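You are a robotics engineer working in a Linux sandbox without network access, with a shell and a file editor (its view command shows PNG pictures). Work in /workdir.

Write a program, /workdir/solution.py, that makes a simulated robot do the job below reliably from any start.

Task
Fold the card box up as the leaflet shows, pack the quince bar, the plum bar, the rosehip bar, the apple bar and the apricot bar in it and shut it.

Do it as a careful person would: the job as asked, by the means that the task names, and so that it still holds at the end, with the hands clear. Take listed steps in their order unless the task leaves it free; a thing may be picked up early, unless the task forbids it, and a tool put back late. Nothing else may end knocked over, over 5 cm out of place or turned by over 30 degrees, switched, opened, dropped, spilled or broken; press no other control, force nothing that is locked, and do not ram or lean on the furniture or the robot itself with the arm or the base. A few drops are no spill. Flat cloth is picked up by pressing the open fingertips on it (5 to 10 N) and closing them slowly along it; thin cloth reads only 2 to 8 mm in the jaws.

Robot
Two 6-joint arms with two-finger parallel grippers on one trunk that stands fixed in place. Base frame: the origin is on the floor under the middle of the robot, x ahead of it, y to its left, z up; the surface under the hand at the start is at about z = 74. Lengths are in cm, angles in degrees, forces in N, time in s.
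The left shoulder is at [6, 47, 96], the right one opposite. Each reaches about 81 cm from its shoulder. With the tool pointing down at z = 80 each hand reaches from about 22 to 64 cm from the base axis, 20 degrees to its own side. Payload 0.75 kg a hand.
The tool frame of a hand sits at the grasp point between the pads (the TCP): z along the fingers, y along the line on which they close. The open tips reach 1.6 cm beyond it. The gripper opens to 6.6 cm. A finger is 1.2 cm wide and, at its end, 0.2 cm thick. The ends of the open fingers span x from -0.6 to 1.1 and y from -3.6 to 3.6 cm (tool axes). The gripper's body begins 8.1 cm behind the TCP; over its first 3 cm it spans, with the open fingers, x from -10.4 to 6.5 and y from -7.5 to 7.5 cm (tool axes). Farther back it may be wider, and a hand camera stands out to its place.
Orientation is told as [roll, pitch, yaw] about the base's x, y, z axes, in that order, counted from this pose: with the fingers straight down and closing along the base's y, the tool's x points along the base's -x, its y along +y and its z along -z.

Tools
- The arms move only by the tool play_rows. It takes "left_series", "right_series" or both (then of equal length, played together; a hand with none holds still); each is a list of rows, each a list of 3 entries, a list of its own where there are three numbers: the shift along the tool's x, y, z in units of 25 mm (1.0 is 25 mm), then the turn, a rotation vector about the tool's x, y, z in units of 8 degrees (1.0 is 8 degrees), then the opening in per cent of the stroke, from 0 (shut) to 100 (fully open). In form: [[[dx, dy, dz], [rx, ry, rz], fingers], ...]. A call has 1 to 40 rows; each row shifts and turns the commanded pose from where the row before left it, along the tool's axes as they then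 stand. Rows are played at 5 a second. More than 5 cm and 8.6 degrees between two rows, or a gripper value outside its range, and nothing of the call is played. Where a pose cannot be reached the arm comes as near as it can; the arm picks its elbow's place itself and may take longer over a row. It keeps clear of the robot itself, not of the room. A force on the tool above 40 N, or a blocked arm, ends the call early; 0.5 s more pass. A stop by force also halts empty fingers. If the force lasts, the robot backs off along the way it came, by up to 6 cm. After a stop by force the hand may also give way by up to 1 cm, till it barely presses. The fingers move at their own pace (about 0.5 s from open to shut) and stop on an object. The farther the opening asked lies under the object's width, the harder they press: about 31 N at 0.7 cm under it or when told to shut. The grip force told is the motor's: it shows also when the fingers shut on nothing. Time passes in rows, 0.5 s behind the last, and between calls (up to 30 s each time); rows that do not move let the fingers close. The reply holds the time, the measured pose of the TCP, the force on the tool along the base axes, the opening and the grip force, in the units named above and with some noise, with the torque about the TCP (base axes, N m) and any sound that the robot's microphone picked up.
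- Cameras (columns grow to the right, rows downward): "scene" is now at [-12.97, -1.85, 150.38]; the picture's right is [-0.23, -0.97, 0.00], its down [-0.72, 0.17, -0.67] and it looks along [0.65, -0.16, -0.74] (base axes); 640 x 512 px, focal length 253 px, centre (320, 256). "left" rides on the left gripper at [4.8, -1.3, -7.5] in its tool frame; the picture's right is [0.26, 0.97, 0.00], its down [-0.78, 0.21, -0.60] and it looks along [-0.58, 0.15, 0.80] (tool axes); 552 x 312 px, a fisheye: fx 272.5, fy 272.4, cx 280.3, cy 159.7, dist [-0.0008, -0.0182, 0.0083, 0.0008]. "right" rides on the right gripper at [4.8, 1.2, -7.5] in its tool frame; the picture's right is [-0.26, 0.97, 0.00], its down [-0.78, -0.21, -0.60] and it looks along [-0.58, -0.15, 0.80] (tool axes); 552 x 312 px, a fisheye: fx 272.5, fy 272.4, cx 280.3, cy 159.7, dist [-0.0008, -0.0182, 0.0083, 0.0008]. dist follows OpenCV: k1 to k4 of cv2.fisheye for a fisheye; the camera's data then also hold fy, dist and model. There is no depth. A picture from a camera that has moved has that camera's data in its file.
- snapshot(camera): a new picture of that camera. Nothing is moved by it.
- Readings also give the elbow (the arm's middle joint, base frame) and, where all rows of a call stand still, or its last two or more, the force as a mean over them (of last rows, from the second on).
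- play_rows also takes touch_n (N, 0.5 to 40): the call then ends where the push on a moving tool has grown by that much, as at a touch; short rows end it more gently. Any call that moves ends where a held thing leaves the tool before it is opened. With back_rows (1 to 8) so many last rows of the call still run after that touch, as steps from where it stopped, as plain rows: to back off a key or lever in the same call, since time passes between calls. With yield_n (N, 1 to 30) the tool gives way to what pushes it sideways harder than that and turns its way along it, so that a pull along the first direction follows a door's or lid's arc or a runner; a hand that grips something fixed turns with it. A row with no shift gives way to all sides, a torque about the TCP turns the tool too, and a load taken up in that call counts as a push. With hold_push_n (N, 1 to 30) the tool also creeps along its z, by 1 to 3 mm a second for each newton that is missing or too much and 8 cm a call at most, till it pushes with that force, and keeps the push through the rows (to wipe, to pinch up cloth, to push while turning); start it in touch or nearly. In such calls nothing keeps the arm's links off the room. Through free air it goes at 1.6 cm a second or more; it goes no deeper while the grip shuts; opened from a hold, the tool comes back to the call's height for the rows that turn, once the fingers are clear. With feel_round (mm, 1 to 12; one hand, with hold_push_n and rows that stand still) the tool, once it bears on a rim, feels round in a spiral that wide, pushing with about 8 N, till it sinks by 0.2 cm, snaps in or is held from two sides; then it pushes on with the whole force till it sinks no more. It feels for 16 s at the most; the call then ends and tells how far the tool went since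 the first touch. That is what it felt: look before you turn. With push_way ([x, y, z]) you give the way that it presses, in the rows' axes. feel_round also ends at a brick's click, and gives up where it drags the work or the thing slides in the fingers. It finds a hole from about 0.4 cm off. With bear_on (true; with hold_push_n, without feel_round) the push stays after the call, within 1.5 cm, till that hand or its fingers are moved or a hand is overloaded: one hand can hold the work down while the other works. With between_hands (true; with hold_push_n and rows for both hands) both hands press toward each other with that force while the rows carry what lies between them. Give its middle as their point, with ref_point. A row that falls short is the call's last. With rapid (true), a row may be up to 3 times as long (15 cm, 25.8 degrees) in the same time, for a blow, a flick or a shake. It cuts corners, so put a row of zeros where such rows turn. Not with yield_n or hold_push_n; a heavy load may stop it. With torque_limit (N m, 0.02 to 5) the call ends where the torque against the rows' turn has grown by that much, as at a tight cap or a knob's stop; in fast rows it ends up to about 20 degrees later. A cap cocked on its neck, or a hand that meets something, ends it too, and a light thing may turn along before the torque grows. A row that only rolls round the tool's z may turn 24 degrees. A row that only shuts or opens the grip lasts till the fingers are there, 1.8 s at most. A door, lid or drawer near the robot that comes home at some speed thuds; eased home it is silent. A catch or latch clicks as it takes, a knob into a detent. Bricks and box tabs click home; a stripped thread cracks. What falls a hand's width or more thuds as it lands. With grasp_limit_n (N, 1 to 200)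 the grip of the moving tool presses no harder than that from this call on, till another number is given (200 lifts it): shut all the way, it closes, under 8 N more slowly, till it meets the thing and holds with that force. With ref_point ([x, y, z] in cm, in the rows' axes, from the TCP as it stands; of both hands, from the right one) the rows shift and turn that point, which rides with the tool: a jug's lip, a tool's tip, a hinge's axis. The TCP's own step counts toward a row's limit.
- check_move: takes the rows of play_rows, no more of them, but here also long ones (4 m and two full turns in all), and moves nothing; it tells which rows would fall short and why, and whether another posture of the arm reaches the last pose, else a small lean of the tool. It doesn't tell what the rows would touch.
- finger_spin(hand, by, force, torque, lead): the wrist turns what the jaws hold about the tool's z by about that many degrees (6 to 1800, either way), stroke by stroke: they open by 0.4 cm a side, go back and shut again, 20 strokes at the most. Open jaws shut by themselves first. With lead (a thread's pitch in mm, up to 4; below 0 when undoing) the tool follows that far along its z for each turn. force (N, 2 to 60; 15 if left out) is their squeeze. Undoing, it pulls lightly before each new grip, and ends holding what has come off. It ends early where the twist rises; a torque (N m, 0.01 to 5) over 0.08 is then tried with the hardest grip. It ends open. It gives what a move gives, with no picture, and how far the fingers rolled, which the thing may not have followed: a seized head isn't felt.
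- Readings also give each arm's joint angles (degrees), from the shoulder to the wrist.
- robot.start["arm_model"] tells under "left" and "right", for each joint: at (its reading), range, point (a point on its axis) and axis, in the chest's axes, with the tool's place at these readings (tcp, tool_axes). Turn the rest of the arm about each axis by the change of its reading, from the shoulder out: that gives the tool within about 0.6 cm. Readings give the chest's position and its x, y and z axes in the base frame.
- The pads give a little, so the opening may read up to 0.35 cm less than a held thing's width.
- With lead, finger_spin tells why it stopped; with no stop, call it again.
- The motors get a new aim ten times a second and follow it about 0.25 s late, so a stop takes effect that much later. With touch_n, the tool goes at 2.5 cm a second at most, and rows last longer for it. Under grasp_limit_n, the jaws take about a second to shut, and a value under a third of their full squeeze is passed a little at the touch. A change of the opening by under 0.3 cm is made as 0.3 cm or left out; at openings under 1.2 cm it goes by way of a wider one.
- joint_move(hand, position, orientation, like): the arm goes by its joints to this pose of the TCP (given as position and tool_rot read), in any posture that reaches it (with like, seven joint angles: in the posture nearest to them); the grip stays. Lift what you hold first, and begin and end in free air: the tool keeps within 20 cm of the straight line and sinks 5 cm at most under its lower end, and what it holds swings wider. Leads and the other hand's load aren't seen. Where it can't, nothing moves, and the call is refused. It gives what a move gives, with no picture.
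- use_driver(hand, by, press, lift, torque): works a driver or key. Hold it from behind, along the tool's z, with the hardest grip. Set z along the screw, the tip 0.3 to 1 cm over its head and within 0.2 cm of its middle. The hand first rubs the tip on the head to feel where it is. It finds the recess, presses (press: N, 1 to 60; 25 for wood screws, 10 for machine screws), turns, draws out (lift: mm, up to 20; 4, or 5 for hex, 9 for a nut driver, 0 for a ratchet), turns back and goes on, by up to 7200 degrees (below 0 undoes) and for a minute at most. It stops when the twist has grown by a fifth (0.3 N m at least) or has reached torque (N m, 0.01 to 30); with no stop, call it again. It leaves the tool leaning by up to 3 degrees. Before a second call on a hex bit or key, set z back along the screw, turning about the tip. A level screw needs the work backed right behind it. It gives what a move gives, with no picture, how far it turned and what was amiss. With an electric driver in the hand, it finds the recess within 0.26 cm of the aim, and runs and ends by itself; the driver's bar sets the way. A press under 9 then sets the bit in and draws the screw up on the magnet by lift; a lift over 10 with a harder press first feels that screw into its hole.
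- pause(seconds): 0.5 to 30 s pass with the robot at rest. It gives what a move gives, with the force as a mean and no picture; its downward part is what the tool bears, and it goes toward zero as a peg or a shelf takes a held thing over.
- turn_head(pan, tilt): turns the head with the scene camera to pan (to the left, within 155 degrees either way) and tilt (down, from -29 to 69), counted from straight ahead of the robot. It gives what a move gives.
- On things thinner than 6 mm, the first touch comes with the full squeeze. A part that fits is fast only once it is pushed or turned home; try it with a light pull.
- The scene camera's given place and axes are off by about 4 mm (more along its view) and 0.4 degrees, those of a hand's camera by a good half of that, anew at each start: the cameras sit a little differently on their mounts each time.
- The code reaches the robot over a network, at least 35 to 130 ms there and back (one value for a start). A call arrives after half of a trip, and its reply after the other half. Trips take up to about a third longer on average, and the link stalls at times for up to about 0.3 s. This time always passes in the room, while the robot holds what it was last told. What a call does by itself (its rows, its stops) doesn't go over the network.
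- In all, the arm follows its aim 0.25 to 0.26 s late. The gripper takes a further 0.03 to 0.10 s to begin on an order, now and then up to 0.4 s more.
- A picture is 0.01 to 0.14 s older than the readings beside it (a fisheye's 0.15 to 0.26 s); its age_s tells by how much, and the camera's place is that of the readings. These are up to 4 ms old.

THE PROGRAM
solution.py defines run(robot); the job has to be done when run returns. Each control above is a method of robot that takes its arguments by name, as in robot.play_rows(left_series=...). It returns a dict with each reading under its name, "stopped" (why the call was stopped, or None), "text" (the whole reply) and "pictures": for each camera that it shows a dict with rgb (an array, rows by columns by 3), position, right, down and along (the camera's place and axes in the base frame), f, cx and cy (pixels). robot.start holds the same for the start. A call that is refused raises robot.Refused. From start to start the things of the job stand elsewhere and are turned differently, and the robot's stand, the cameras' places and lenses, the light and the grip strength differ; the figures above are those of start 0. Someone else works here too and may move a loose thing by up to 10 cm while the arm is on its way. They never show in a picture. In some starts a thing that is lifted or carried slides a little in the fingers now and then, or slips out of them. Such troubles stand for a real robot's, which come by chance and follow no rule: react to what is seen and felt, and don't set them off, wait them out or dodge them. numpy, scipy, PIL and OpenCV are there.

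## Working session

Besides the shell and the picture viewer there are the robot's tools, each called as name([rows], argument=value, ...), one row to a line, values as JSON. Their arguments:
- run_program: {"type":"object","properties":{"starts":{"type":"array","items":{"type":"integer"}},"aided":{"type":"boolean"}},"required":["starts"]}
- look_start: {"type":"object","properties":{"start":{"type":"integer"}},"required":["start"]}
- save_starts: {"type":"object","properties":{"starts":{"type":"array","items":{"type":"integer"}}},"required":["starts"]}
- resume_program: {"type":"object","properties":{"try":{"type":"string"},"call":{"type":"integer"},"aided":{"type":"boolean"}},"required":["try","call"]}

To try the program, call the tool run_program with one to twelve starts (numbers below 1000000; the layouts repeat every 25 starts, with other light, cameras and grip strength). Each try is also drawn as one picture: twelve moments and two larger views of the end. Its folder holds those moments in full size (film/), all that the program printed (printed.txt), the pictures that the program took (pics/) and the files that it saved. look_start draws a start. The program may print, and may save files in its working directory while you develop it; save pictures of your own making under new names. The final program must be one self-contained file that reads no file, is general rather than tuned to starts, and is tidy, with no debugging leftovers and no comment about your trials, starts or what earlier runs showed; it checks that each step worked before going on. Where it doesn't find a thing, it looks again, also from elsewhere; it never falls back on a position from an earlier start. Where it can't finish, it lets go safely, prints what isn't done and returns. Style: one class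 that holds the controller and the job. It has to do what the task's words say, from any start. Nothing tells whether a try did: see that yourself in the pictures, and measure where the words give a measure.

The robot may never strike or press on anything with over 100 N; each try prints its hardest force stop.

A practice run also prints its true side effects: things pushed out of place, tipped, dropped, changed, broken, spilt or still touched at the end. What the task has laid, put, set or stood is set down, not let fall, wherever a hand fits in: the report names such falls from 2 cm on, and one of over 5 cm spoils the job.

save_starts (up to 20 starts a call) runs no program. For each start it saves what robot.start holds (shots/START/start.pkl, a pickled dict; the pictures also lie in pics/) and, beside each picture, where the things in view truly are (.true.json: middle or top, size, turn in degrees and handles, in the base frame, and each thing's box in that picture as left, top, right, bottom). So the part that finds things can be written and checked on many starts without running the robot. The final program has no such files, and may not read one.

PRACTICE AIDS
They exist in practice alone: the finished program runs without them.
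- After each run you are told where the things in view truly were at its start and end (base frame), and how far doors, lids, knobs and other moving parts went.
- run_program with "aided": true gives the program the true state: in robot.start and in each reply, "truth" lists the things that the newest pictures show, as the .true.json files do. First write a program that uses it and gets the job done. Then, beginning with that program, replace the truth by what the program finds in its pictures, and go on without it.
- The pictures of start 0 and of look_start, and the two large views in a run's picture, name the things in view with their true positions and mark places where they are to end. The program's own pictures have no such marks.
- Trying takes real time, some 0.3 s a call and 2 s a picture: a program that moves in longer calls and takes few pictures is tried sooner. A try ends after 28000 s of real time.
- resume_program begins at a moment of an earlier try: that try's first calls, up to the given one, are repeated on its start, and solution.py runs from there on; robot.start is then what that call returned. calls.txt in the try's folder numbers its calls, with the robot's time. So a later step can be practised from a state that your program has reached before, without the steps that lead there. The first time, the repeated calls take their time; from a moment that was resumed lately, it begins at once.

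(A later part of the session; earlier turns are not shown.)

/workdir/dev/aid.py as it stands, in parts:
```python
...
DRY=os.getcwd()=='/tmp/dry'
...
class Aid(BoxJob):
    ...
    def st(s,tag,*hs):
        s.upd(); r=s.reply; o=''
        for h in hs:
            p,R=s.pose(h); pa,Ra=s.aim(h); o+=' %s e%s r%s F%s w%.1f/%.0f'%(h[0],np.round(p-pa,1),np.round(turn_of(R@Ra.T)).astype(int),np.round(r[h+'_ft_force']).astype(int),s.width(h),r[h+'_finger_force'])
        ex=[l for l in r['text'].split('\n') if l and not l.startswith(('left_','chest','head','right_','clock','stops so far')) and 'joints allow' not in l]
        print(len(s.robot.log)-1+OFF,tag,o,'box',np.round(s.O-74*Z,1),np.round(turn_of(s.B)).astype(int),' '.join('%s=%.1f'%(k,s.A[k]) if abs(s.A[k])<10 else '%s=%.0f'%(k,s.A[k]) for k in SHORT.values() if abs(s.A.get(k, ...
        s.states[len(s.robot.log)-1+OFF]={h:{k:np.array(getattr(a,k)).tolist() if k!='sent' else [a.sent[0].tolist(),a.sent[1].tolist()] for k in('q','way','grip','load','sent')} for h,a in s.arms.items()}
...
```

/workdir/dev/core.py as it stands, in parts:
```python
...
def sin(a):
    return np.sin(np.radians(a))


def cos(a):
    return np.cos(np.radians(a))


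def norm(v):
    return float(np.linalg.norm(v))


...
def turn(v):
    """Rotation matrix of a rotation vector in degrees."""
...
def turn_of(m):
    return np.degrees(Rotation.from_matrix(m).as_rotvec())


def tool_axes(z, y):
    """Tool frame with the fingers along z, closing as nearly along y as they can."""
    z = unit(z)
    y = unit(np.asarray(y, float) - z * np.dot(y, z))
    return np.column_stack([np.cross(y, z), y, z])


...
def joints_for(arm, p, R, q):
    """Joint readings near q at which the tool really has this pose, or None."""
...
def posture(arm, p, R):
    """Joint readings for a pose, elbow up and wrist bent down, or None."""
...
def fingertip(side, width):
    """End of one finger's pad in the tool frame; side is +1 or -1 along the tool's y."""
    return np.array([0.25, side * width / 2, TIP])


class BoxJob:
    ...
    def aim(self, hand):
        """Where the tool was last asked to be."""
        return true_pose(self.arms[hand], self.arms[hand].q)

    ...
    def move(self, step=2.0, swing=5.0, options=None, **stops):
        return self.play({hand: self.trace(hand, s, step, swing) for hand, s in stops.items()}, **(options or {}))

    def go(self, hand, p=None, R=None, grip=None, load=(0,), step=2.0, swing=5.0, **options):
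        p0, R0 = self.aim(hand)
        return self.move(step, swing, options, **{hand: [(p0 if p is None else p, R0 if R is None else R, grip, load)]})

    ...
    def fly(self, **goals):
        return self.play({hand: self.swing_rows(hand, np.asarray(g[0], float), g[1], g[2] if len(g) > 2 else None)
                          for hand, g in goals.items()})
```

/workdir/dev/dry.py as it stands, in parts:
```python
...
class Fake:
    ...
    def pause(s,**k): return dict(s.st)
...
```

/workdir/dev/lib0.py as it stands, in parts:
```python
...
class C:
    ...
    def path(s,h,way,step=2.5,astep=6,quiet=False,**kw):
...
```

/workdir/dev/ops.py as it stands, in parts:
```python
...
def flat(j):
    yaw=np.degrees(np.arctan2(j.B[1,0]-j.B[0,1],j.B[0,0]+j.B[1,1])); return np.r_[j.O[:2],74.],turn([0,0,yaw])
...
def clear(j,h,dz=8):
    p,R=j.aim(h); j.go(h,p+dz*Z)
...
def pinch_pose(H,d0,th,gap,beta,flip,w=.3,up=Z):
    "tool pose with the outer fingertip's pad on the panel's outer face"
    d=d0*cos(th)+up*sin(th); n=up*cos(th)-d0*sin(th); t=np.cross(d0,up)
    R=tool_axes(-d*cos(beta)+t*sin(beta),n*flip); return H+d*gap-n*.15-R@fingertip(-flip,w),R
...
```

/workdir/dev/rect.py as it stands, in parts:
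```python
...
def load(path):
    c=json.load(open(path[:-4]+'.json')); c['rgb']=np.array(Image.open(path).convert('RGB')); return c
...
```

resume_program(try="037_start13", call=28, aided=true)

```text
start 13: the program ran to its end; ended at 171 s after 30 calls; force stops 0; side effects: lt box inner is still touched; picture: runs/039_start13/film.png
truly, at the start (base frame, cm): card box middle [39.9, -11.9, 74.1], turned -167.0 degrees; quince bar middle [30.2, 12.1, 74.9], turned -94.0 degrees; card box inside top [40.0, -12.0, 74.3], turned -167.0 degrees; plum bar middle [52.4, 24.4, 74.9], turned -158.0 degrees; rosehip bar middle [45.9, 14.6, 74.9], turned -54.0 degrees; apple bar middle [32.7, 23.3, 74.9], turned -172.0 degrees; apricot bar middle [59.1, -1.7, 74.9], turned -130.0 degrees; card box right front ear middle [26.3, -2.9, 74.1], turned to 0.0 degrees (shut 90.0, open 0.0); card box front wall middle [37.2, -0.5, 74.1], turned to -0.0 degrees (shut 90.0, open 0.0); card box wall top middle [36.7, 1.9, 74.1], turned to 0.0 degrees (shut 90.0, open 0.0); card box right side middle [29.0, -14.5, 74.1], turned to 0.0 degrees (shut 90.0, open 0.0); card box inner wall middle [36.1, 4.1, 74.1], turned to 0.0 degrees (shut 90.0, open 0.0); card box left front ear middle [48.1, 2.3, 74.1], turned to 0.0 degrees (shut 90.0, open 0.0); card box right back ear middle [31.7, -25.8, 74.1], turned to 0.0 degrees (shut 90.0, open 0.0); card box left side middle [50.8, -9.3, 74.1], turned to 0.0 degrees (shut 90.0, open 0.0); card box back wall middle [42.6, -23.3, 74.1], turned to -0.0 degrees (shut 90.0, open 0.0)
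truly, at the end (base frame, cm): card box middle [45.3, -20.1, 74.3], turned -177.0 degrees; quince bar middle [30.2, 12.1, 74.9], turned -94.0 degrees; card box inside top [45.3, -20.3, 74.4], turned -177.0 degrees; plum bar middle [52.4, 24.4, 74.9], turned -158.0 degrees; rosehip bar middle [45.9, 14.6, 74.9], turned -54.0 degrees; apple bar middle [32.7, 23.3, 74.9], turned -172.0 degrees; apricot bar middle [59.1, -1.7, 74.9], turned -130.0 degrees; card box inner wall middle [44.5, -4.4, 77.0], turned to 15.0 degrees (shut 90.0, open 0.0); card box wall top middle [44.7, -6.2, 75.5], turned to 10.1 degrees (shut 90.0, open 0.0); card box front wall middle [44.8, -8.5, 74.8], turned to 15.6 degrees (shut 90.0, open 0.0); card box right side middle [34.4, -20.7, 75.1], turned to 29.1 degrees (shut 90.0, open 0.0); card box left front ear middle [55.9, -7.7, 74.5], turned to 1.3 degrees (shut 90.0, open 0.0); card box right front ear middle [33.8, -8.8, 75.0], turned to -2.3 degrees (shut 90.0, open 0.0); card box right back ear middle [35.0, -32.3, 75.2], turned to 1.2 degrees (shut 90.0, open 0.0); card box back wall middle [45.9, -31.8, 74.3], turned to 0.2 degrees (shut 90.0, open 0.0); card box left side middle [56.5, -19.6, 74.5], turned to 1.1 degrees (shut 90.0, open 0.0)
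truly, parts that move: card box right front ear turns from 90 (shut) to 0 (open) degrees: 0 at the start, -21 to 0 on the way, -2.3 at the end; card box front wall turns from 90 (shut) to 0 (open) degrees: -0 at the start, -0 to 18.9 on the way, 15.6 at the end; card box wall top turns from 90 (shut) to 0 (open) degrees: 0 at the start, 0 to 10.1 on the way, 10.1 at the end; card box right side turns from 90 (shut) to 0 (open) degrees: 0 at the start, 0 to 115 on the way, 29.1 at the end; card box inner wall turns from 90 (shut) to 0 (open) degrees: 0 at the start, 0 to 15 on the way, 15 at the end; card box left front ear turns from 90 (shut) to 0 (open) degrees: 0 at the start, 0 to 1.4 on the way, 1.3 at the end; card box right back ear turns from 90 (shut) to 0 (open) degrees: 0 at the start, 0 to 1.3 on the way, 1.2 at the end; card box left side turns from 90 (shut) to 0 (open) degrees: 0 at the start, 0 to 1.1 on the way, 1.1 at the end
 0 1] F[-10  -4   6] w0.0/26 box [ 46.4 -19.4   0.1] [0 0 3] R=112 L=1.1 RF=-21 LF=1.4 RB=1.3 F=19 T=9.2 I=13
33 held  box [ 46.4 -19.4   0. ] [0 0 3] R=112 L=1.1 RF=-21 LF=1.4 RB=1.3 F=19 T=9.2 I=13
34 rest  r e[0.1 0.1 0.1] r[0 0 0] F[ 8  6 -5] w0.0/26 box [ 45.7 -19.8   0.1] [0 0 3] R=61 L=1.1 RF=-8.6 LF=1.4 RB=1.3 F=18 T=9.4 I=13
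35 max  l e[0.9 0.  0.1] r[0 0 1] F[-1  2  2] w0.2/33 r e[-0.5  0.7  0.2] r[0 1 1] F[-13  -6   7] w0.0/26 box [ 46.2 -19.6   0. ] [0 0 4] R=112 L=1.1 RF=-21 LF=1.4 RB=1.3 F=18 T=9.4 I=13
36 held  box [ 46.4 -19.6   0. ] [0 0 4] R=113 L=1.1 RF=-21 LF=1.3 RB=1.3 F=18 T=9.4 I=13
37 rest  r e[0.  0.1 0.1] r[0 0 0] F[ 7  7 -5] w0.0/26 box [ 46.  -19.7   0.1] [ 0 -1  3] R=66 L=1.1 RF=-9.4 LF=1.3 RB=1.3 F=17 T=9.6 I=14
38 max  l e[1.2 0.2 0. ] r[0 0 2] F[1 1 2] w0.2/33 r e[-0.7  0.8  0.3] r[1 1 1] F[-14  -6   9] w0.0/26 box [ 46.7 -19.4   0. ] [0 0 5] R=114 L=1.1 RF=-20 LF=1.3 RB=1.3 F=18 T=9.6 I=13
39 held  box [ 46.9 -19.4   0. ] [0 0 5] R=114 L=1.1 RF=-20 LF=1.3 RB=1.3 F=18 T=9.6 I=13
40 rest  r e[0.  0.1 0.1] r[0 0 0] F[ 8  6 -5] w0.0/26 box [ 46.3 -19.7   0.1] [ 0 -1  4] R=67 L=1.1 RF=-9.6 LF=1.3 RB=1.3 F=17 T=9.6 I=14
41 max  l e[ 1.3  0.3 -0. ] r[0 0 2] F[1 2 2] w0.2/33 r e[-0.6  0.8  0.4] r[0 1 1] F[-15  -6  10] w0.0/26 box [ 47.2 -19.3   0.1] [0 0 6] R=115 L=1.1 RF=-20 LF=1.3 RB=1.2 F=18 T=9.7 I=14
42 held  box [ 47.4 -19.3   0.1] [0 0 6] R=115 L=1.1 RF=-20 LF=1.3 RB=1.2 F=18 T=9.7 I=14
43 rest  r e[0.1 0.1 0.1] r[0 0 0] F[ 8  6 -4] w0.0/26 box [ 46.5 -19.7   0.2] [ 0 -1  5] R=68 L=1.1 RF=-9.4 LF=1.3 RB=1.2 F=16 T=9.9 I=15
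44 30s  box [ 46.1 -19.8   0.2] [ 0 -1  4] R=68 L=1.1 RF=-9.4 LF=1.3 RB=1.2 F=16 T=9.9 I=15
50 min  r e[0.2 0.  0.2] r[1 0 0] F[10  7 -4] w0.0/25 box [ 45.9 -19.9   0.2] [ 0 -1  4] R=52 L=1.1 RF=-5.6 LF=1.3 RB=1.2 F=16 T=9.9 I=15
52 rest  r e[0.1 0.3 0.2] r[1 0 0] F[-7 -4  3] w0.0/26 box [ 45.8 -20.    0.2] [ 0 -1  4] R=54 L=1.1 RF=-6.0 LF=1.3 RB=1.2 F=16 T=9.9 I=15
53 min  r e[ 0.3 -0.   0.3] r[1 0 0] F[3 1 5] w0.0/26 box [ 45.6 -20.    0.2] [ 0 -1  3] R=33 L=1.1 RF=-2.7 LF=1.3 RB=1.2 F=16 T=10 I=15
55 rest  r e[0.  0.2 0.2] r[1 0 0] F[-8 -6  4] w0.0/26 box [ 45.5 -20.1   0.2] [ 0 -1  3] R=49 L=1.1 RF=-5.1 LF=1.3 RB=1.2 F=16 T=10 I=15
56 min  r e[ 0.3 -0.   0.3] r[1 0 0] F[4 0 6] w0.0/26 box [ 45.4 -20.1   0.2] [ 0 -1  3] R=13 L=1.1 RF=-0.9 LF=1.3 RB=1.2 F=16 T=10 I=15
58 rest  r e[0.1 0.2 0.2] r[0 0 0] F[-9 -6  3] w0.0/26 box [ 45.3 -20.1   0.2] [ 0 -1  3] R=29 L=1.1 RF=-2.3 LF=1.3 RB=1.2 F=16 T=10 I=15
```

```bash
cd /workdir
cat > dev/plan.py <<'E'
import sys,pickle; sys.path.insert(0,'/workdir/dev')
from core import *
np.set_printoptions(precision=1,suppress=True,linewidth=200)
exec(open('/workdir/dev/ops.py').read())
J=BoxJob(SimpleNamespace(start=pickle.load(open('/workdir/shots/13/start.pkl','rb'))))
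def box(x,y,z): return np.array([[a,b,c] for a in x for b in y for c in z])
BODY=np.vstack([box((-2.4,2.4),(-7.5,7.5),(-7.3,-10.2)),box((-11.7,-4),(-2.4,2.4),(-9.4,-14.2)),box((6.5,),(-2.2,2.2),(-7.3,-9.4)),box((-4,3),(-3,3),(-14,-22))])
def margin(h,poses,detail=False):
    a=J.arms[h]; q=None; m={}
    def up(k,v): m[k]=min(m.get(k,99),v)
    for p,R in poses:
        q=posture(a,p,R) if q is None else joints_for(a,p,R,q)
        if q is None: return (-99,{}) if detail else -99
        up('reach',56.5-norm(p-20*R[:,2]-a.shoulder)); up('lim',(np.minimum(q-a.limits[:,0],a.limits[:,1]-q).min()-6)/3); up('q5',(q[4]-14)/3)
        P=p+BODY@R.T; up('deck',np.maximum(P[:,0]-19,P[:,2]-84).min()); up('leaflet',(68-P[:,0]).min()); up('table',(P[:,2].min()-74.2)*10)
    return (min(m.values()),{k:round(v,1) for k,v in m.items()}) if detail else min(m.values())
E
cat > /tmp/p.py <<'E'
exec(open('/workdir/dev/plan.py').read())
for sg in(-1,1):
  for yaw in(-20,0,15):
    print('side',sg,'yaw',yaw)
    for y in(-12,-20,-28):
        row=[]
        for x in(33,37,41,45,49):
            O=np.array([x,y,74.]);B=turn([0,0,yaw]); d0=B@X*sg; best=(-99,)
            for beta in(0,-15*sg,15*sg,-30*sg,30*sg):
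                for flip in(1,-1):
                    H=O+B@[9.15*sg,-2,.35]; p,R=pinch_pose(H,d0,50,1.2,beta,flip,6.6)
                    m=margin('right',[(p+d0*5,R)]+[pinch_pose(H,d0,t,1.2,beta,flip) for t in(50,70,90,110,125,138)])
                    best=max(best,(round(m,1),-abs(beta),beta,flip))
            row.append('%5.1f/%3d/%2d'%(best[0],best[-2],best[-1]) if best[0]>-99 else ' '*12)
        print('  y',y,*row)
E
time python3 /tmp/p.py
```

```text
side -1 yaw -20
  y -12  -5.8/-30/-1  -4.5/-15/-1  -2.4/-15/-1   0.3/  0/-1   1.4/ 15/-1
  y -20  -5.8/-30/-1  -4.3/-30/-1  -2.4/-15/-1   0.6/-15/-1   1.0/  0/-1
  y -28  -5.8/-30/-1  -4.3/-30/-1  -2.4/-15/-1   1.3/-15/-1   2.8/  0/-1
side -1 yaw 0
  y -12  -6.7/  0/-1  -4.7/  0/-1  -2.5/  0/-1  -1.0/ 15/-1  -1.4/ 15/-1
  y -20  -6.7/  0/-1  -4.7/  0/-1  -2.5/  0/-1   0.2/  0/-1  -0.6/  0/-1
  y -28  -6.7/  0/-1  -4.7/  0/-1  -2.5/  0/-1   0.2/  0/-1   0.9/  0/-1
side -1 yaw 15
  y -12  -6.7/  0/-1  -4.4/ 15/-1  -2.5/  0/-1 -12.9/ 15/-1             
  y -20  -6.7/  0/-1  -4.7/  0/-1  -2.5/  0/-1   0.2/  0/-1  -3.5/ 30/ 1
  y -28  -5.4/ 30/ 1  -3.9/ 30/ 1  -2.5/  0/-1   0.8/-15/-1   1.0/ 15/ 1
side 1 yaw -20
  y -12   1.5/-15/ 1   0.2/-15/ 1 -16.3/-30/ 1                          
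  y -20   2.7/  0/ 1  -0.7/-15/ 1  -1.5/-15/ 1                          
  y -28   3.3/  0/ 1   0.6/  0/ 1  -1.5/-15/ 1                          
side 1 yaw 0
  y -12                                                                 
  y -20  -2.6/  0/ 1  -3.5/-30/-1                                       
  y -28   0.4/  0/ 1  -3.5/-30/-1                                       
side 1 yaw 15
  y -12                                                                 
  y -20  -3.5/-30/-1                                                    
  y -28  -0.5/-15/-1                                                    
real	0m7.994s
user	0m7.744s
sys	0m0.177s
```

```bash
cd /workdir; cat > dev/ops2.py <<'E'

def wait(j,s): j.reply=j.robot.pause(seconds=s)
def shut(j,h): j.go(h,grip=0,load=j.arms[h].load)
def rolled(O,B,sg,roll,pl,Rl):
    piv=O+B@[-sg*13.25,0,0]; D=turn(B@Y*-sg*roll); I=O+B@[0,9.67,.15]
    Dp=turn(B@X*-24); p=I+turn(B@X*-16)@(pl+Rl@fingertip(0,0)-I)-Dp@Rl@fingertip(0,0)
    return piv+D@(p-piv)+.3*Z,D@Dp@Rl,piv+D@(O-piv),D@B
def side(j,sg,s=-2,beta=0,flip=1,th0=38,th1=141,gap=1.1,roll=26):
    h='right'; O,B=flat(j); pl,Rl=j.aim('left'); p1,R1,O1,B1=rolled(O,B,sg,roll,pl,Rl)
    def at(O,B,th,w=.3,gap=gap,dz=0): 
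        p,R=pinch_pose(O+B@[9.15*sg,s,.15+dz],B@X*sg,th,gap,beta,flip,.3,B@Z); return p-R[:,1]*flip*(w-.3)/2,R
    p,R=at(O1,B1,th0,5)
    j.go('left',pl+1.5*Z)
    j.fly(right=(p-R[:,2]*6+2*Z,R,75),left=(p1,R1)); j.st('rolled','left'); print('   expect',np.round(O1-74*Z,1),np.round(turn_of(B1)))
    if not DRY: O1,B1=j.O,j.B
    p,R=at(O1,B1,th0,5,dz=.9)
    j.move(1.,right=[(p+B1@X*sg*4.5+B1@Z*1.5,R),(p,R)]); j.st('insert',h)
    j.move(.5,right=[(*at(O1,B1,th0,1.5),23)]); shut(j,h); j.st('close','left',h)
    L=[];Rr=[]
    for t in np.linspace(0,1,12)[1:]:
        a,b,O2,B2=rolled(O,B,sg,roll*(1-t),pl,Rl); k=t*t
        L.append((a+(pl-rolled(O,B,sg,0,pl,Rl)[0])*k,turn(turn_of(Rl@rolled(O,B,sg,0,pl,Rl)[1].T)*k)@b)); Rr.append(at(O2,B2,th0+(90-th0)*t,dz=.2))
    j.move(3,8,left=L,right=Rr); j.st('down','left',h)
    j.go(h,grip=25); j.go(h,*at(O,B,90)); shut(j,h); j.st('seated',h)
    j.move(right=[at(O,B,t,dz=.1) for t in np.linspace(90,th1,13)[1:]]); j.st('fold','left',h); wait(j,9); j.st('held')
    j.move(3,7,right=[at(O,B,t,dz=.1) for t in np.linspace(th1,84,9)[1:]]); j.go(h,grip=40); clear(j,h,6); j.st('free','left',h)
E
cat > /tmp/p.py <<'E'
exec(open('/workdir/dev/plan.py').read()); exec(open('/workdir/dev/ops2.py').read())
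for sg in(-1,1):
  for yaw in(-25,-15,-5):
    print('side',sg,'yaw',yaw)
    for y in(-16,-21,-26):
        row=[]
        for x in(36,39,42):
            O=np.array([x,y,74.]);B=turn([0,0,yaw]); best=(-99,)
            Rl=tool_axes(-B@Y*cos(42)-Z*sin(42),-Z); pl=O+B@[1,14.6,2]-Rl@fingertip(0,0); p1,R1,O1,B1=rolled(O,B,sg,26,pl,Rl)
            for beta in(0,-15,15,-25,25):
                for flip in(1,-1):
                    at=lambda O,B,th:pinch_pose(O+B@[9.15*sg,-3,.3],B@X*sg,th,1.2,beta,flip,.3,B@Z)
                    p,R=at(O1,B1,38)
                    m=margin('right',[(p-R[:,2]*4+B1@X*sg*3,R),(p,R)]+[at(O,B,t) for t in(70,90,110,125,136)],1)
                    best=max(best,(round(m[0],1),-abs(beta),min(m[1],key=m[1].get)[:3] if m[1] else '',beta,flip))
            row.append('%5.1f %s/%3d/%2d'%(best[0],*best[-3:]) if best[0]>-99 else ' '*16); row.append('L%5.1f |'%margin('left',[(pl,Rl),(p1,R1)]))
        print('  y',y,*row)
E
time python3 /tmp/p.py
```

```text
side -1 yaw -25
  y -16  -1.3 dec/-25/-1 L-99.0 |   1.4 lim/-25/-1 L-99.0 |   2.1 dec/  0/-1 L-99.0 |
  y -21  -1.3 dec/-25/-1 L-99.0 |   1.4 dec/-25/-1 L-99.0 |   3.4 dec/-15/-1 L-99.0 |
  y -26  -1.3 dec/-25/-1 L-99.0 |   1.4 dec/-25/-1 L-99.0 |   3.4 dec/-15/-1 L-99.0 |
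side -1 yaw -15
  y -16  -2.3 dec/-25/-1 L -0.1 |   0.1 dec/-15/-1 L-99.0 |   1.7 dec/  0/-1 L-99.0 |
  y -21  -2.3 dec/-25/-1 L-99.0 |   0.1 dec/-15/-1 L-99.0 |   2.5 dec/-15/-1 L-99.0 |
  y -26  -2.3 dec/-25/-1 L-99.0 |   0.1 dec/-15/-1 L-99.0 |   3.1 dec/-25/-1 L-99.0 |
side -1 yaw -5
  y -16  -2.5 dec/-15/-1 L  3.1 |  -0.0 dec/  0/-1 L  1.9 |   2.0 dec/  0/-1 L  0.6 |
  y -21  -2.5 dec/-15/-1 L  1.6 |  -0.0 dec/  0/-1 L  0.3 |   2.2 dec/-15/-1 L -1.4 |
  y -26  -2.5 dec/-15/-1 L -0.4 |  -0.0 dec/  0/-1 L-99.0 |   2.5 dec/-25/-1 L-99.0 |
side 1 yaw -25
  y -16   2.9 rea/  0/ 1 L -0.5 |   1.1 q5/-15/ 1 L-99.0 |   1.7 q5/-15/ 1 L-99.0 |
  y -21   4.5 rea/  0/ 1 L-99.0 |   1.7 rea/  0/ 1 L-99.0 |   0.1 q5/-15/ 1 L-99.0 |
  y -26   4.5 q5/  0/ 1 L-99.0 |   2.8 rea/  0/ 1 L-99.0 |  -0.0 rea/  0/ 1 L-99.0 |
side 1 yaw -15
  y -16   0.1 rea/  0/ 1 L  3.2 |   0.4 q5/-15/ 1 L  1.8 |  -1.1 rea/-15/ 1 L -0.1 |
  y -21   1.9 rea/  0/ 1 L  1.1 |  -0.8 rea/  0/ 1 L -1.0 |   0.0 q5/-15/ 1 L-99.0 |
  y -26   3.4 rea/  0/ 1 L-99.0 |   0.5 rea/  0/ 1 L-99.0 |  -2.3 rea/  0/ 1 L-99.0 |
side 1 yaw -5
  y -16  -0.5 q5/-15/ 1 L  5.5 |  -1.5 rea/-15/ 1 L  4.5 | -12.9 q5/-15/-1 L  3.3 |
  y -21  -0.3 rea/  0/ 1 L  3.8 |  -3.0 rea/  0/ 1 L  2.6 | -13.4 q5/-15/ 1 L  1.2 |
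  y -26   1.4 rea/  0/ 1 L  1.5 |  -0.0 lim/-25/-1 L -0.1 |   0.3 rea/-25/-1 L-99.0 |
real	0m4.416s
user	0m4.403s
sys	0m0.081s
```

```bash
cd /workdir; ls; ls dev
```

```text
dev
pics
runs
shots
solution.py
start0
aid.py
ang.py
base.py
cal.json
calib_cache.py
core.py
dry.py
e1.py
e2.py
e3.py
e4.py
e5.py
e6.py
e7.py
e8.py
e9.py
f1.py
f2.py
f3.py
f4.py
f5.py
fit0.pkl
fit0.py
fitk.py
half.npy
kin0.py
lag.py
lib0.py
lib1.py
mk.py
mosaic.py
ops.py
ops2.py
pl.py
plan.py
rect.py
refine.py
reg.py
reg2.py
sheet.py
```

```bash
cd /workdir; cat dev/core.py; cat dev/aid.py; cat dev/mk.py
```

```text
"""Fold a flat card box, pack five bars in it and shut it, with two arms."""
from types import SimpleNamespace

import cv2
import numpy as np
from scipy.ndimage import map_coordinates
from scipy.spatial.transform import Rotation

X, Y, Z = np.eye(3)
HANDS = ("left", "right")
JOINTS = [0, 1, 3, 4, 5, 6]
TOOL_DOWN = np.diag([-1.0, 1.0, -1.0])
JOINT_DRAG = np.array([0.28, 0.65, 0.65, 0.15, 0.2, 0.28])   # degrees that friction holds a joint back
JOINT_SAG = np.array([0, 0.2, 0.1, 0, 0, 0])
JOINT_STIFFNESS = np.array([0.9, 4.6, 4.0, 0.22, 0.65, 0.2])  # N m per degree
STROKE = 6.6
TIP = 1.6


class Failed(Exception):
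    pass


def sin(a):
    return np.sin(np.radians(a))


def cos(a):
    return np.cos(np.radians(a))


def norm(v):
    return float(np.linalg.norm(v))


def unit(v):
    return np.asarray(v, float) / norm(v)


def turn(v):
    """Rotation matrix of a rotation vector in degrees."""
    a = np.sqrt(v[0] ** 2 + v[1] ** 2 + v[2] ** 2)
    if a < 1e-9:
        return np.eye(3)
    k = np.array([[0, -v[2], v[1]], [v[2], 0, -v[0]], [-v[1], v[0], 0]]) / a
    return np.eye(3) + sin(a) * k + (1 - cos(a)) * k @ k


def turn_of(m):
    return np.degrees(Rotation.from_matrix(m).as_rotvec())


def tool_axes(z, y):
    """Tool frame with the fingers along z, closing as nearly along y as they can."""
    z = unit(z)
    y = unit(np.asarray(y, float) - z * np.dot(y, z))
    return np.column_stack([np.cross(y, z), y, z])


def forward(arm, q):
    """Tool position, axes and Jacobian (per degree) of an ideal arm."""
    rot, shift, points, axes = np.eye(3), np.zeros(3), [], []
    for point, axis, angle in zip(arm.points, arm.axes, q - arm.q0):
        points.append(rot @ point + shift)
        axes.append(rot @ axis)
        rot = rot @ turn(axis * angle)
        shift = points[-1] - rot @ point
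    p, axes = rot @ arm.p0 + shift, np.array(axes)
    return p, rot @ arm.R0, np.vstack([np.radians(np.cross(axes, p - np.array(points))).T, axes.T])


def inverse(arm, p, R, q):
    """Joint angles near q that give this pose, or None."""
    q = np.array(q, float)
    for _ in range(40):
        p1, R1, jac = forward(arm, q)
        err = np.r_[p - p1, turn_of(R @ R1.T)]
        if np.abs(err).max() < 2e-3:
            return q
        step = np.linalg.solve(jac.T @ jac + 1e-4 * np.eye(6), jac.T @ err)
        q += step * min(1, 25 / np.abs(step).max())
    return None


def true_pose(arm, q, cal=None):
    """Where the tool really is at these joint readings: joint offsets and the mount's error applied."""
    cal = arm.cal if cal is None else cal
    p, R, _ = forward(arm, q + cal[:6])
    lean = turn(cal[15:18])
    return arm.shoulder + lean @ (p - arm.shoulder) + cal[12:15], lean @ R


def joints_for(arm, p, R, q):
    """Joint readings near q at which the tool really has this pose, or None."""
    lean = turn(arm.cal[15:18])
    q = inverse(arm, arm.shoulder + lean.T @ (p - arm.cal[12:15] - arm.shoulder), lean.T @ R, q + arm.cal[:6])
    if q is None:
        return None
    q = q - arm.cal[:6]
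    return q if np.all(q > arm.limits[:, 0] + 1) and np.all(q < arm.limits[:, 1] - 1) else None


def posture(arm, p, R):
    """Joint readings for a pose, elbow up and wrist bent down, or None."""
    wrist = p - 20 * R[:, 2] - arm.shoulder
    side = 1 if arm.name == "left" else -1
    now = arm.p0 - 20 * arm.R0[:, 2] - arm.shoulder
    swing = np.degrees(np.arctan2(wrist[1], wrist[0]) - np.arctan2(now[1], now[0]))
    q = np.array([arm.q0[0] + swing * arm.axes[0][2], 10, 90, 0, 70, 0.0])
    R1 = forward(arm, q)[1]
    tilt = np.cross(R1[:, 2], R[:, 2])
    R1 = turn(tilt / max(norm(tilt), 1e-9) * np.degrees(np.arccos(np.clip(R1[:, 2] @ R[:, 2], -1, 1)))) @ R1
    q[5] = turn_of(R1.T @ R)[2] * np.sign(arm.axes[5] @ arm.R0[:, 2])
    lean = turn(arm.cal[15:18])
    q = inverse(arm, arm.shoulder + lean.T @ (p - arm.cal[12:15] - arm.shoulder), lean.T @ R, q)
    if q is None:
        return None
    q = (q - arm.cal[:6] + 180) % 360 - 180
    return joints_for(arm, p, R, q)


def fingertip(side, width):
    """End of one finger's pad in the tool frame; side is +1 or -1 along the tool's y."""
    return np.array([0.25, side * width / 2, TIP])


class BoxJob:
    def __init__(self, robot):
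        self.robot = robot
        self.reply = robot.start
        self.arms = {name: self.make_arm(name) for name in HANDS}

    # ------------------------------------------------------------------ arms

    def make_arm(self, name):
        model, chest = self.robot.start["arm_model"][name], np.array(self.robot.start["chest position"])
        arm = SimpleNamespace(
            name=name, q0=np.array(model["at"])[JOINTS], points=np.array(model["point"])[JOINTS] + chest,
            axes=np.array([unit(model["axis"][j]) for j in JOINTS]), limits=np.array(model["range"])[JOINTS],
            p0=np.array(model["tcp"]) + chest, R0=Rotation.from_matrix(np.array(model["tool_axes"]).T).as_matrix(),
            cal=np.zeros(18), way=np.zeros(6), grip=100.0, load=np.zeros(6))
        arm.shoulder, arm.q = arm.points[1], arm.q0.copy()
        arm.sent = forward(arm, arm.q)[:2]
        return arm

    def read_joints(self, hand):
        arm = self.arms[hand]
        rough = np.array(self.reply[hand + "_joint angles"])[JOINTS]
        R = Rotation.from_euler("xyz", self.reply[hand + "_tool_rot"], degrees=True).as_matrix() @ TOOL_DOWN
        fine = inverse(arm, np.array(self.reply[hand + "_position"]), R, rough)
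        return fine if fine is not None and np.abs(fine - rough).max() < 0.5 else rough

    def pose(self, hand):
        """Where the tool is."""
        return true_pose(self.arms[hand], self.read_joints(hand))

    def aim(self, hand):
        """Where the tool was last asked to be."""
        return true_pose(self.arms[hand], self.arms[hand].q)

    def width(self, hand):
        return self.reply[hand + "_gripper_width"]

    def trace(self, hand, stops, step, swing):
        """Joints, grip and load row by row along straight lines through stops of (p, R, grip, load)."""
        arm = self.arms[hand]
        (p0, R0), grip0, load0, q, rows = self.aim(hand), arm.grip, arm.load, arm.q, []
        for stop in stops:
            p, R = np.asarray(stop[0], float), stop[1]
            grip = grip0 if len(stop) < 3 or stop[2] is None else stop[2]
            load = np.zeros(6) if len(stop) < 4 else np.r_[stop[3], np.zeros(6)][:6]
            spin = turn_of(R0.T @ R)
            count = int(max(norm(p - p0) / step, norm(spin) / swing) - 1e-3) + 1
            for t in np.arange(1, count + 1) / count:
                q = joints_for(arm, p0 + (p - p0) * t, R0 @ turn(spin * t), q)
                if q is None:
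                    raise Failed(f"the {hand} hand cannot reach {np.round(p, 1)}")
                rows.append((q, grip0 + (grip - grip0) * t, load0 + (load - load0) * t))
            p0, R0, grip0, load0 = p, R, grip, load
        return rows

    def encode(self, hand, rows):
        """Rows for play_rows; each leads by what joint friction and the expected load hold back."""
        arm, series = self.arms[hand], []
        for q, grip, load in rows:
            arm.way = np.clip(arm.way + (q - arm.q) / 0.06, -1, 1)
            jac = forward(arm, q + arm.cal[:6])[2]
            torque = np.degrees(jac[:3].T @ load[:3]) / 100 + jac[3:].T @ load[3:]
            p, R, _ = forward(arm, q + arm.way * JOINT_DRAG - JOINT_SAG + torque / JOINT_STIFFNESS)
            shift, spin = arm.sent[1].T @ (p - arm.sent[0]), turn_of(arm.sent[1].T @ R)
            part = min(1, 4.9 / max(norm(shift), 1e-9), 8.5 / max(norm(spin), 1e-9))
            series.append([list(shift * part / 2.5), list(spin * part / 8), float(np.clip(grip, 0, 100))])
            arm.sent = arm.sent[0] + arm.sent[1] @ shift * part, arm.sent[1] @ turn(spin * part)
            arm.q, arm.grip, arm.load = q, grip, load
        return series

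    def play(self, rows, **options):
        """Play rows of joints for one or both hands; tells whether they all ran."""
        count = max(len(r) for r in rows.values())
        rows = {hand: r + [r[-1]] * (count - len(r)) for hand, r in rows.items()}
        for first in range(0, count, 40):
            series = {hand + "_series": self.encode(hand, r[first:first + 40]) for hand, r in rows.items()}
            self.reply = self.robot.play_rows(**series, **options)
            if self.reply["stopped"] or "out of reach" in self.reply["text"]:
                for hand in rows:
                    arm = self.arms[hand]
                    arm.q, arm.way, arm.load = self.read_joints(hand), np.zeros(6), np.zeros(6)
                    arm.sent = forward(arm, arm.q)[:2]
                return False
        return True

    def move(self, step=2.0, swing=5.0, options=None, **stops):
        return self.play({hand: self.trace(hand, s, step, swing) for hand, s in stops.items()}, **(options or {}))

    def go(self, hand, p=None, R=None, grip=None, load=(0,), step=2.0, swing=5.0, **options):
        p0, R0 = self.aim(hand)
        return self.move(step, swing, options, **{hand: [(p0 if p is None else p, R0 if R is None else R, grip, load)]})

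    def swing_rows(self, hand, p, R, grip):
        """Rows that take a hand through free air by its joints, raised where they would sag."""
        arm = self.arms[hand]
        goal = posture(arm, p, R)
        if goal is None:
            raise Failed(f"the {hand} hand cannot reach {np.round(p, 1)}")
        p0 = self.aim(hand)[0]
        fine = [true_pose(arm, arm.q + (goal - arm.q) * t) for t in np.linspace(0, 1, 9)]
        spin = sum(norm(turn_of(a[1].T @ b[1])) for a, b in zip(fine, fine[1:]))
        count = int(max(norm(p - p0) / 3, spin / 6.5)) + 1
        rows = []
        for t in np.arange(1, count + 1) / count:
            q = arm.q + (goal - arm.q) * t
            straight = joints_for(arm, p0 + (p - p0) * t, true_pose(arm, q)[1], q)
            rows.append((q if straight is None else straight, arm.grip if grip is None else grip, np.zeros(6)))
        return rows

    def fly(self, **goals):
        return self.play({hand: self.swing_rows(hand, np.asarray(g[0], float), g[1], g[2] if len(g) > 2 else None)
                          for hand, g in goals.items()})

# ---- dev harness
import os,pickle,json
np.set_printoptions(precision=2,suppress=True,linewidth=200)
DRY=os.getcwd()=='/tmp/dry'
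class Log:
    def __init__(s,robot):
        s._r=robot; s.start=robot.start; s.Refused=robot.Refused; s.log=[('start',{}, {k:v for k,v in robot.start.items() if k!='pictures'})]
    def __getattr__(s,name):
        f=getattr(s._r,name)
        def g(**kw):
            r=f(**kw); s.log.append((name,kw,{k:v for k,v in r.items() if k!='pictures'})); return r
        return g
SHORT={'right side':'R','left side':'L','right front ear':'RF','left front ear':'LF','right back ear':'RB','left back ear':'LB','front wall':'F','wall top':'T','inner wall':'I','back wall':'B','lid':'Lid','right lid wing':'RW','left lid wing':'LW','lid flap':'Fl'}
class Aid(BoxJob):
    def __init__(s,robot):
        super().__init__(robot); s.A={}; s.states={}
        s.key=START
        for h in HANDS: s.arms[h].cal=np.array(CAL[str(s.key)][h]) if not DRY else np.zeros(18)
        s.upd()
    def upd(s):
        t={x['name']:x for x in s.robot.log[-1][2].get('truth') or []}; s.T=t
        for k,v in SHORT.items():
            if 'card box '+k in t: s.A[v]=t['card box '+k]['now']
        K={'card box left side':((9.15,0,.15),-Y),'card box right side':((-9.15,0,.15),Y),'card box front wall':((0,9.67,.15),X),'card box back wall':((0,-9.66,.15),-X)}
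        a=[];b=[];da=[];db=[]
        if 'card box' in t: a.append((0,0,.15)); b.append(t['card box']['centre'])
        for k,(p,ax) in K.items():
            if k in t: a.append(p); b.append(t[k]['pivot']); da.append(ax*10); db.append(np.array(t[k]['axis'])*10)
        if len(a)>=3:
            a=np.array(a);b=np.array(b); s.B=Rotation.align_vectors(np.vstack([b-b.mean(0),db]),np.vstack([a-a.mean(0),da]))[0].as_matrix(); s.O=b.mean(0)-s.B@a.mean(0); s.O[2]=max(s.O[2]+.02,74)
    def W(s,u,v,z=0): return s.O+s.B@np.array([u,v,z],float)
    def st(s,tag,*hs):
        s.upd(); r=s.reply; o=''
        for h in hs:
            p,R=s.pose(h); pa,Ra=s.aim(h); o+=' %s e%s r%s F%s w%.1f/%.0f'%(h[0],np.round(p-pa,1),np.round(turn_of(R@Ra.T)).astype(int),np.round(r[h+'_ft_force']).astype(int),s.width(h),r[h+'_finger_force'])
        ex=[l for l in r['text'].split('\n') if l and not l.startswith(('left_','chest','head','right_','clock','stops so far')) and 'joints allow' not in l]
        print(len(s.robot.log)-1+OFF,tag,o,'box',np.round(s.O-74*Z,1),np.round(turn_of(s.B)).astype(int),' '.join('%s=%.1f'%(k,s.A[k]) if abs(s.A[k])<10 else '%s=%.0f'%(k,s.A[k]) for k in SHORT.values() if abs(s.A.get(k,0))>.25),*ex)
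        s.states[len(s.robot.log)-1+OFF]={h:{k:np.array(getattr(a,k)).tolist() if k!='sent' else [a.sent[0].tolist(),a.sent[1].tolist()] for k in('q','way','grip','load','sent')} for h,a in s.arms.items()}
    def snap(s,*cams):
        for c in cams: r=s.robot.snapshot(camera=c)
        s.upd()
    def restore(s,d):
        for h,a in s.arms.items():
            for k,v in d[h].items(): setattr(a,k,(np.array(v[0]),np.array(v[1])) if k=='sent' else v if k=='grip' else np.array(v))
def run(robot):
    robot=Log(robot); j=Aid(robot)
    if STATE: j.restore(STATE)
    try: main(j)
    finally: open('off','w').write(str(OFF)); pickle.dump(robot.log,open('log.pkl','wb')); json.dump(j.states,open('states.json','w'))
"""mk.py EXP START [RUN CALL]: build solution.py for an aided experiment and dry-run it"""
import sys,json,glob,os,subprocess
exp,start=sys.argv[1],int(sys.argv[2]); state=None; off=0
if len(sys.argv)>3:
    d=glob.glob(f'/workdir/runs/{sys.argv[3]}*')[0]; off=int(sys.argv[4]); state=json.load(open(glob.glob(d+'/**/states.json',recursive=True)[0]))[str(off)]
s=''.join(open(f'/workdir/dev/{f}.py').read() for f in ['core','aid']+exp.split('+'))
s+=f"\nSTART={start}\nOFF={off}\nSTATE={state!r}\nCAL={open('/workdir/dev/cal.json').read()}\n"
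open('/workdir/solution.py','w').write(s)
subprocess.run(['python3','/workdir/dev/dry.py',str(start)]+sys.argv[3:])
```

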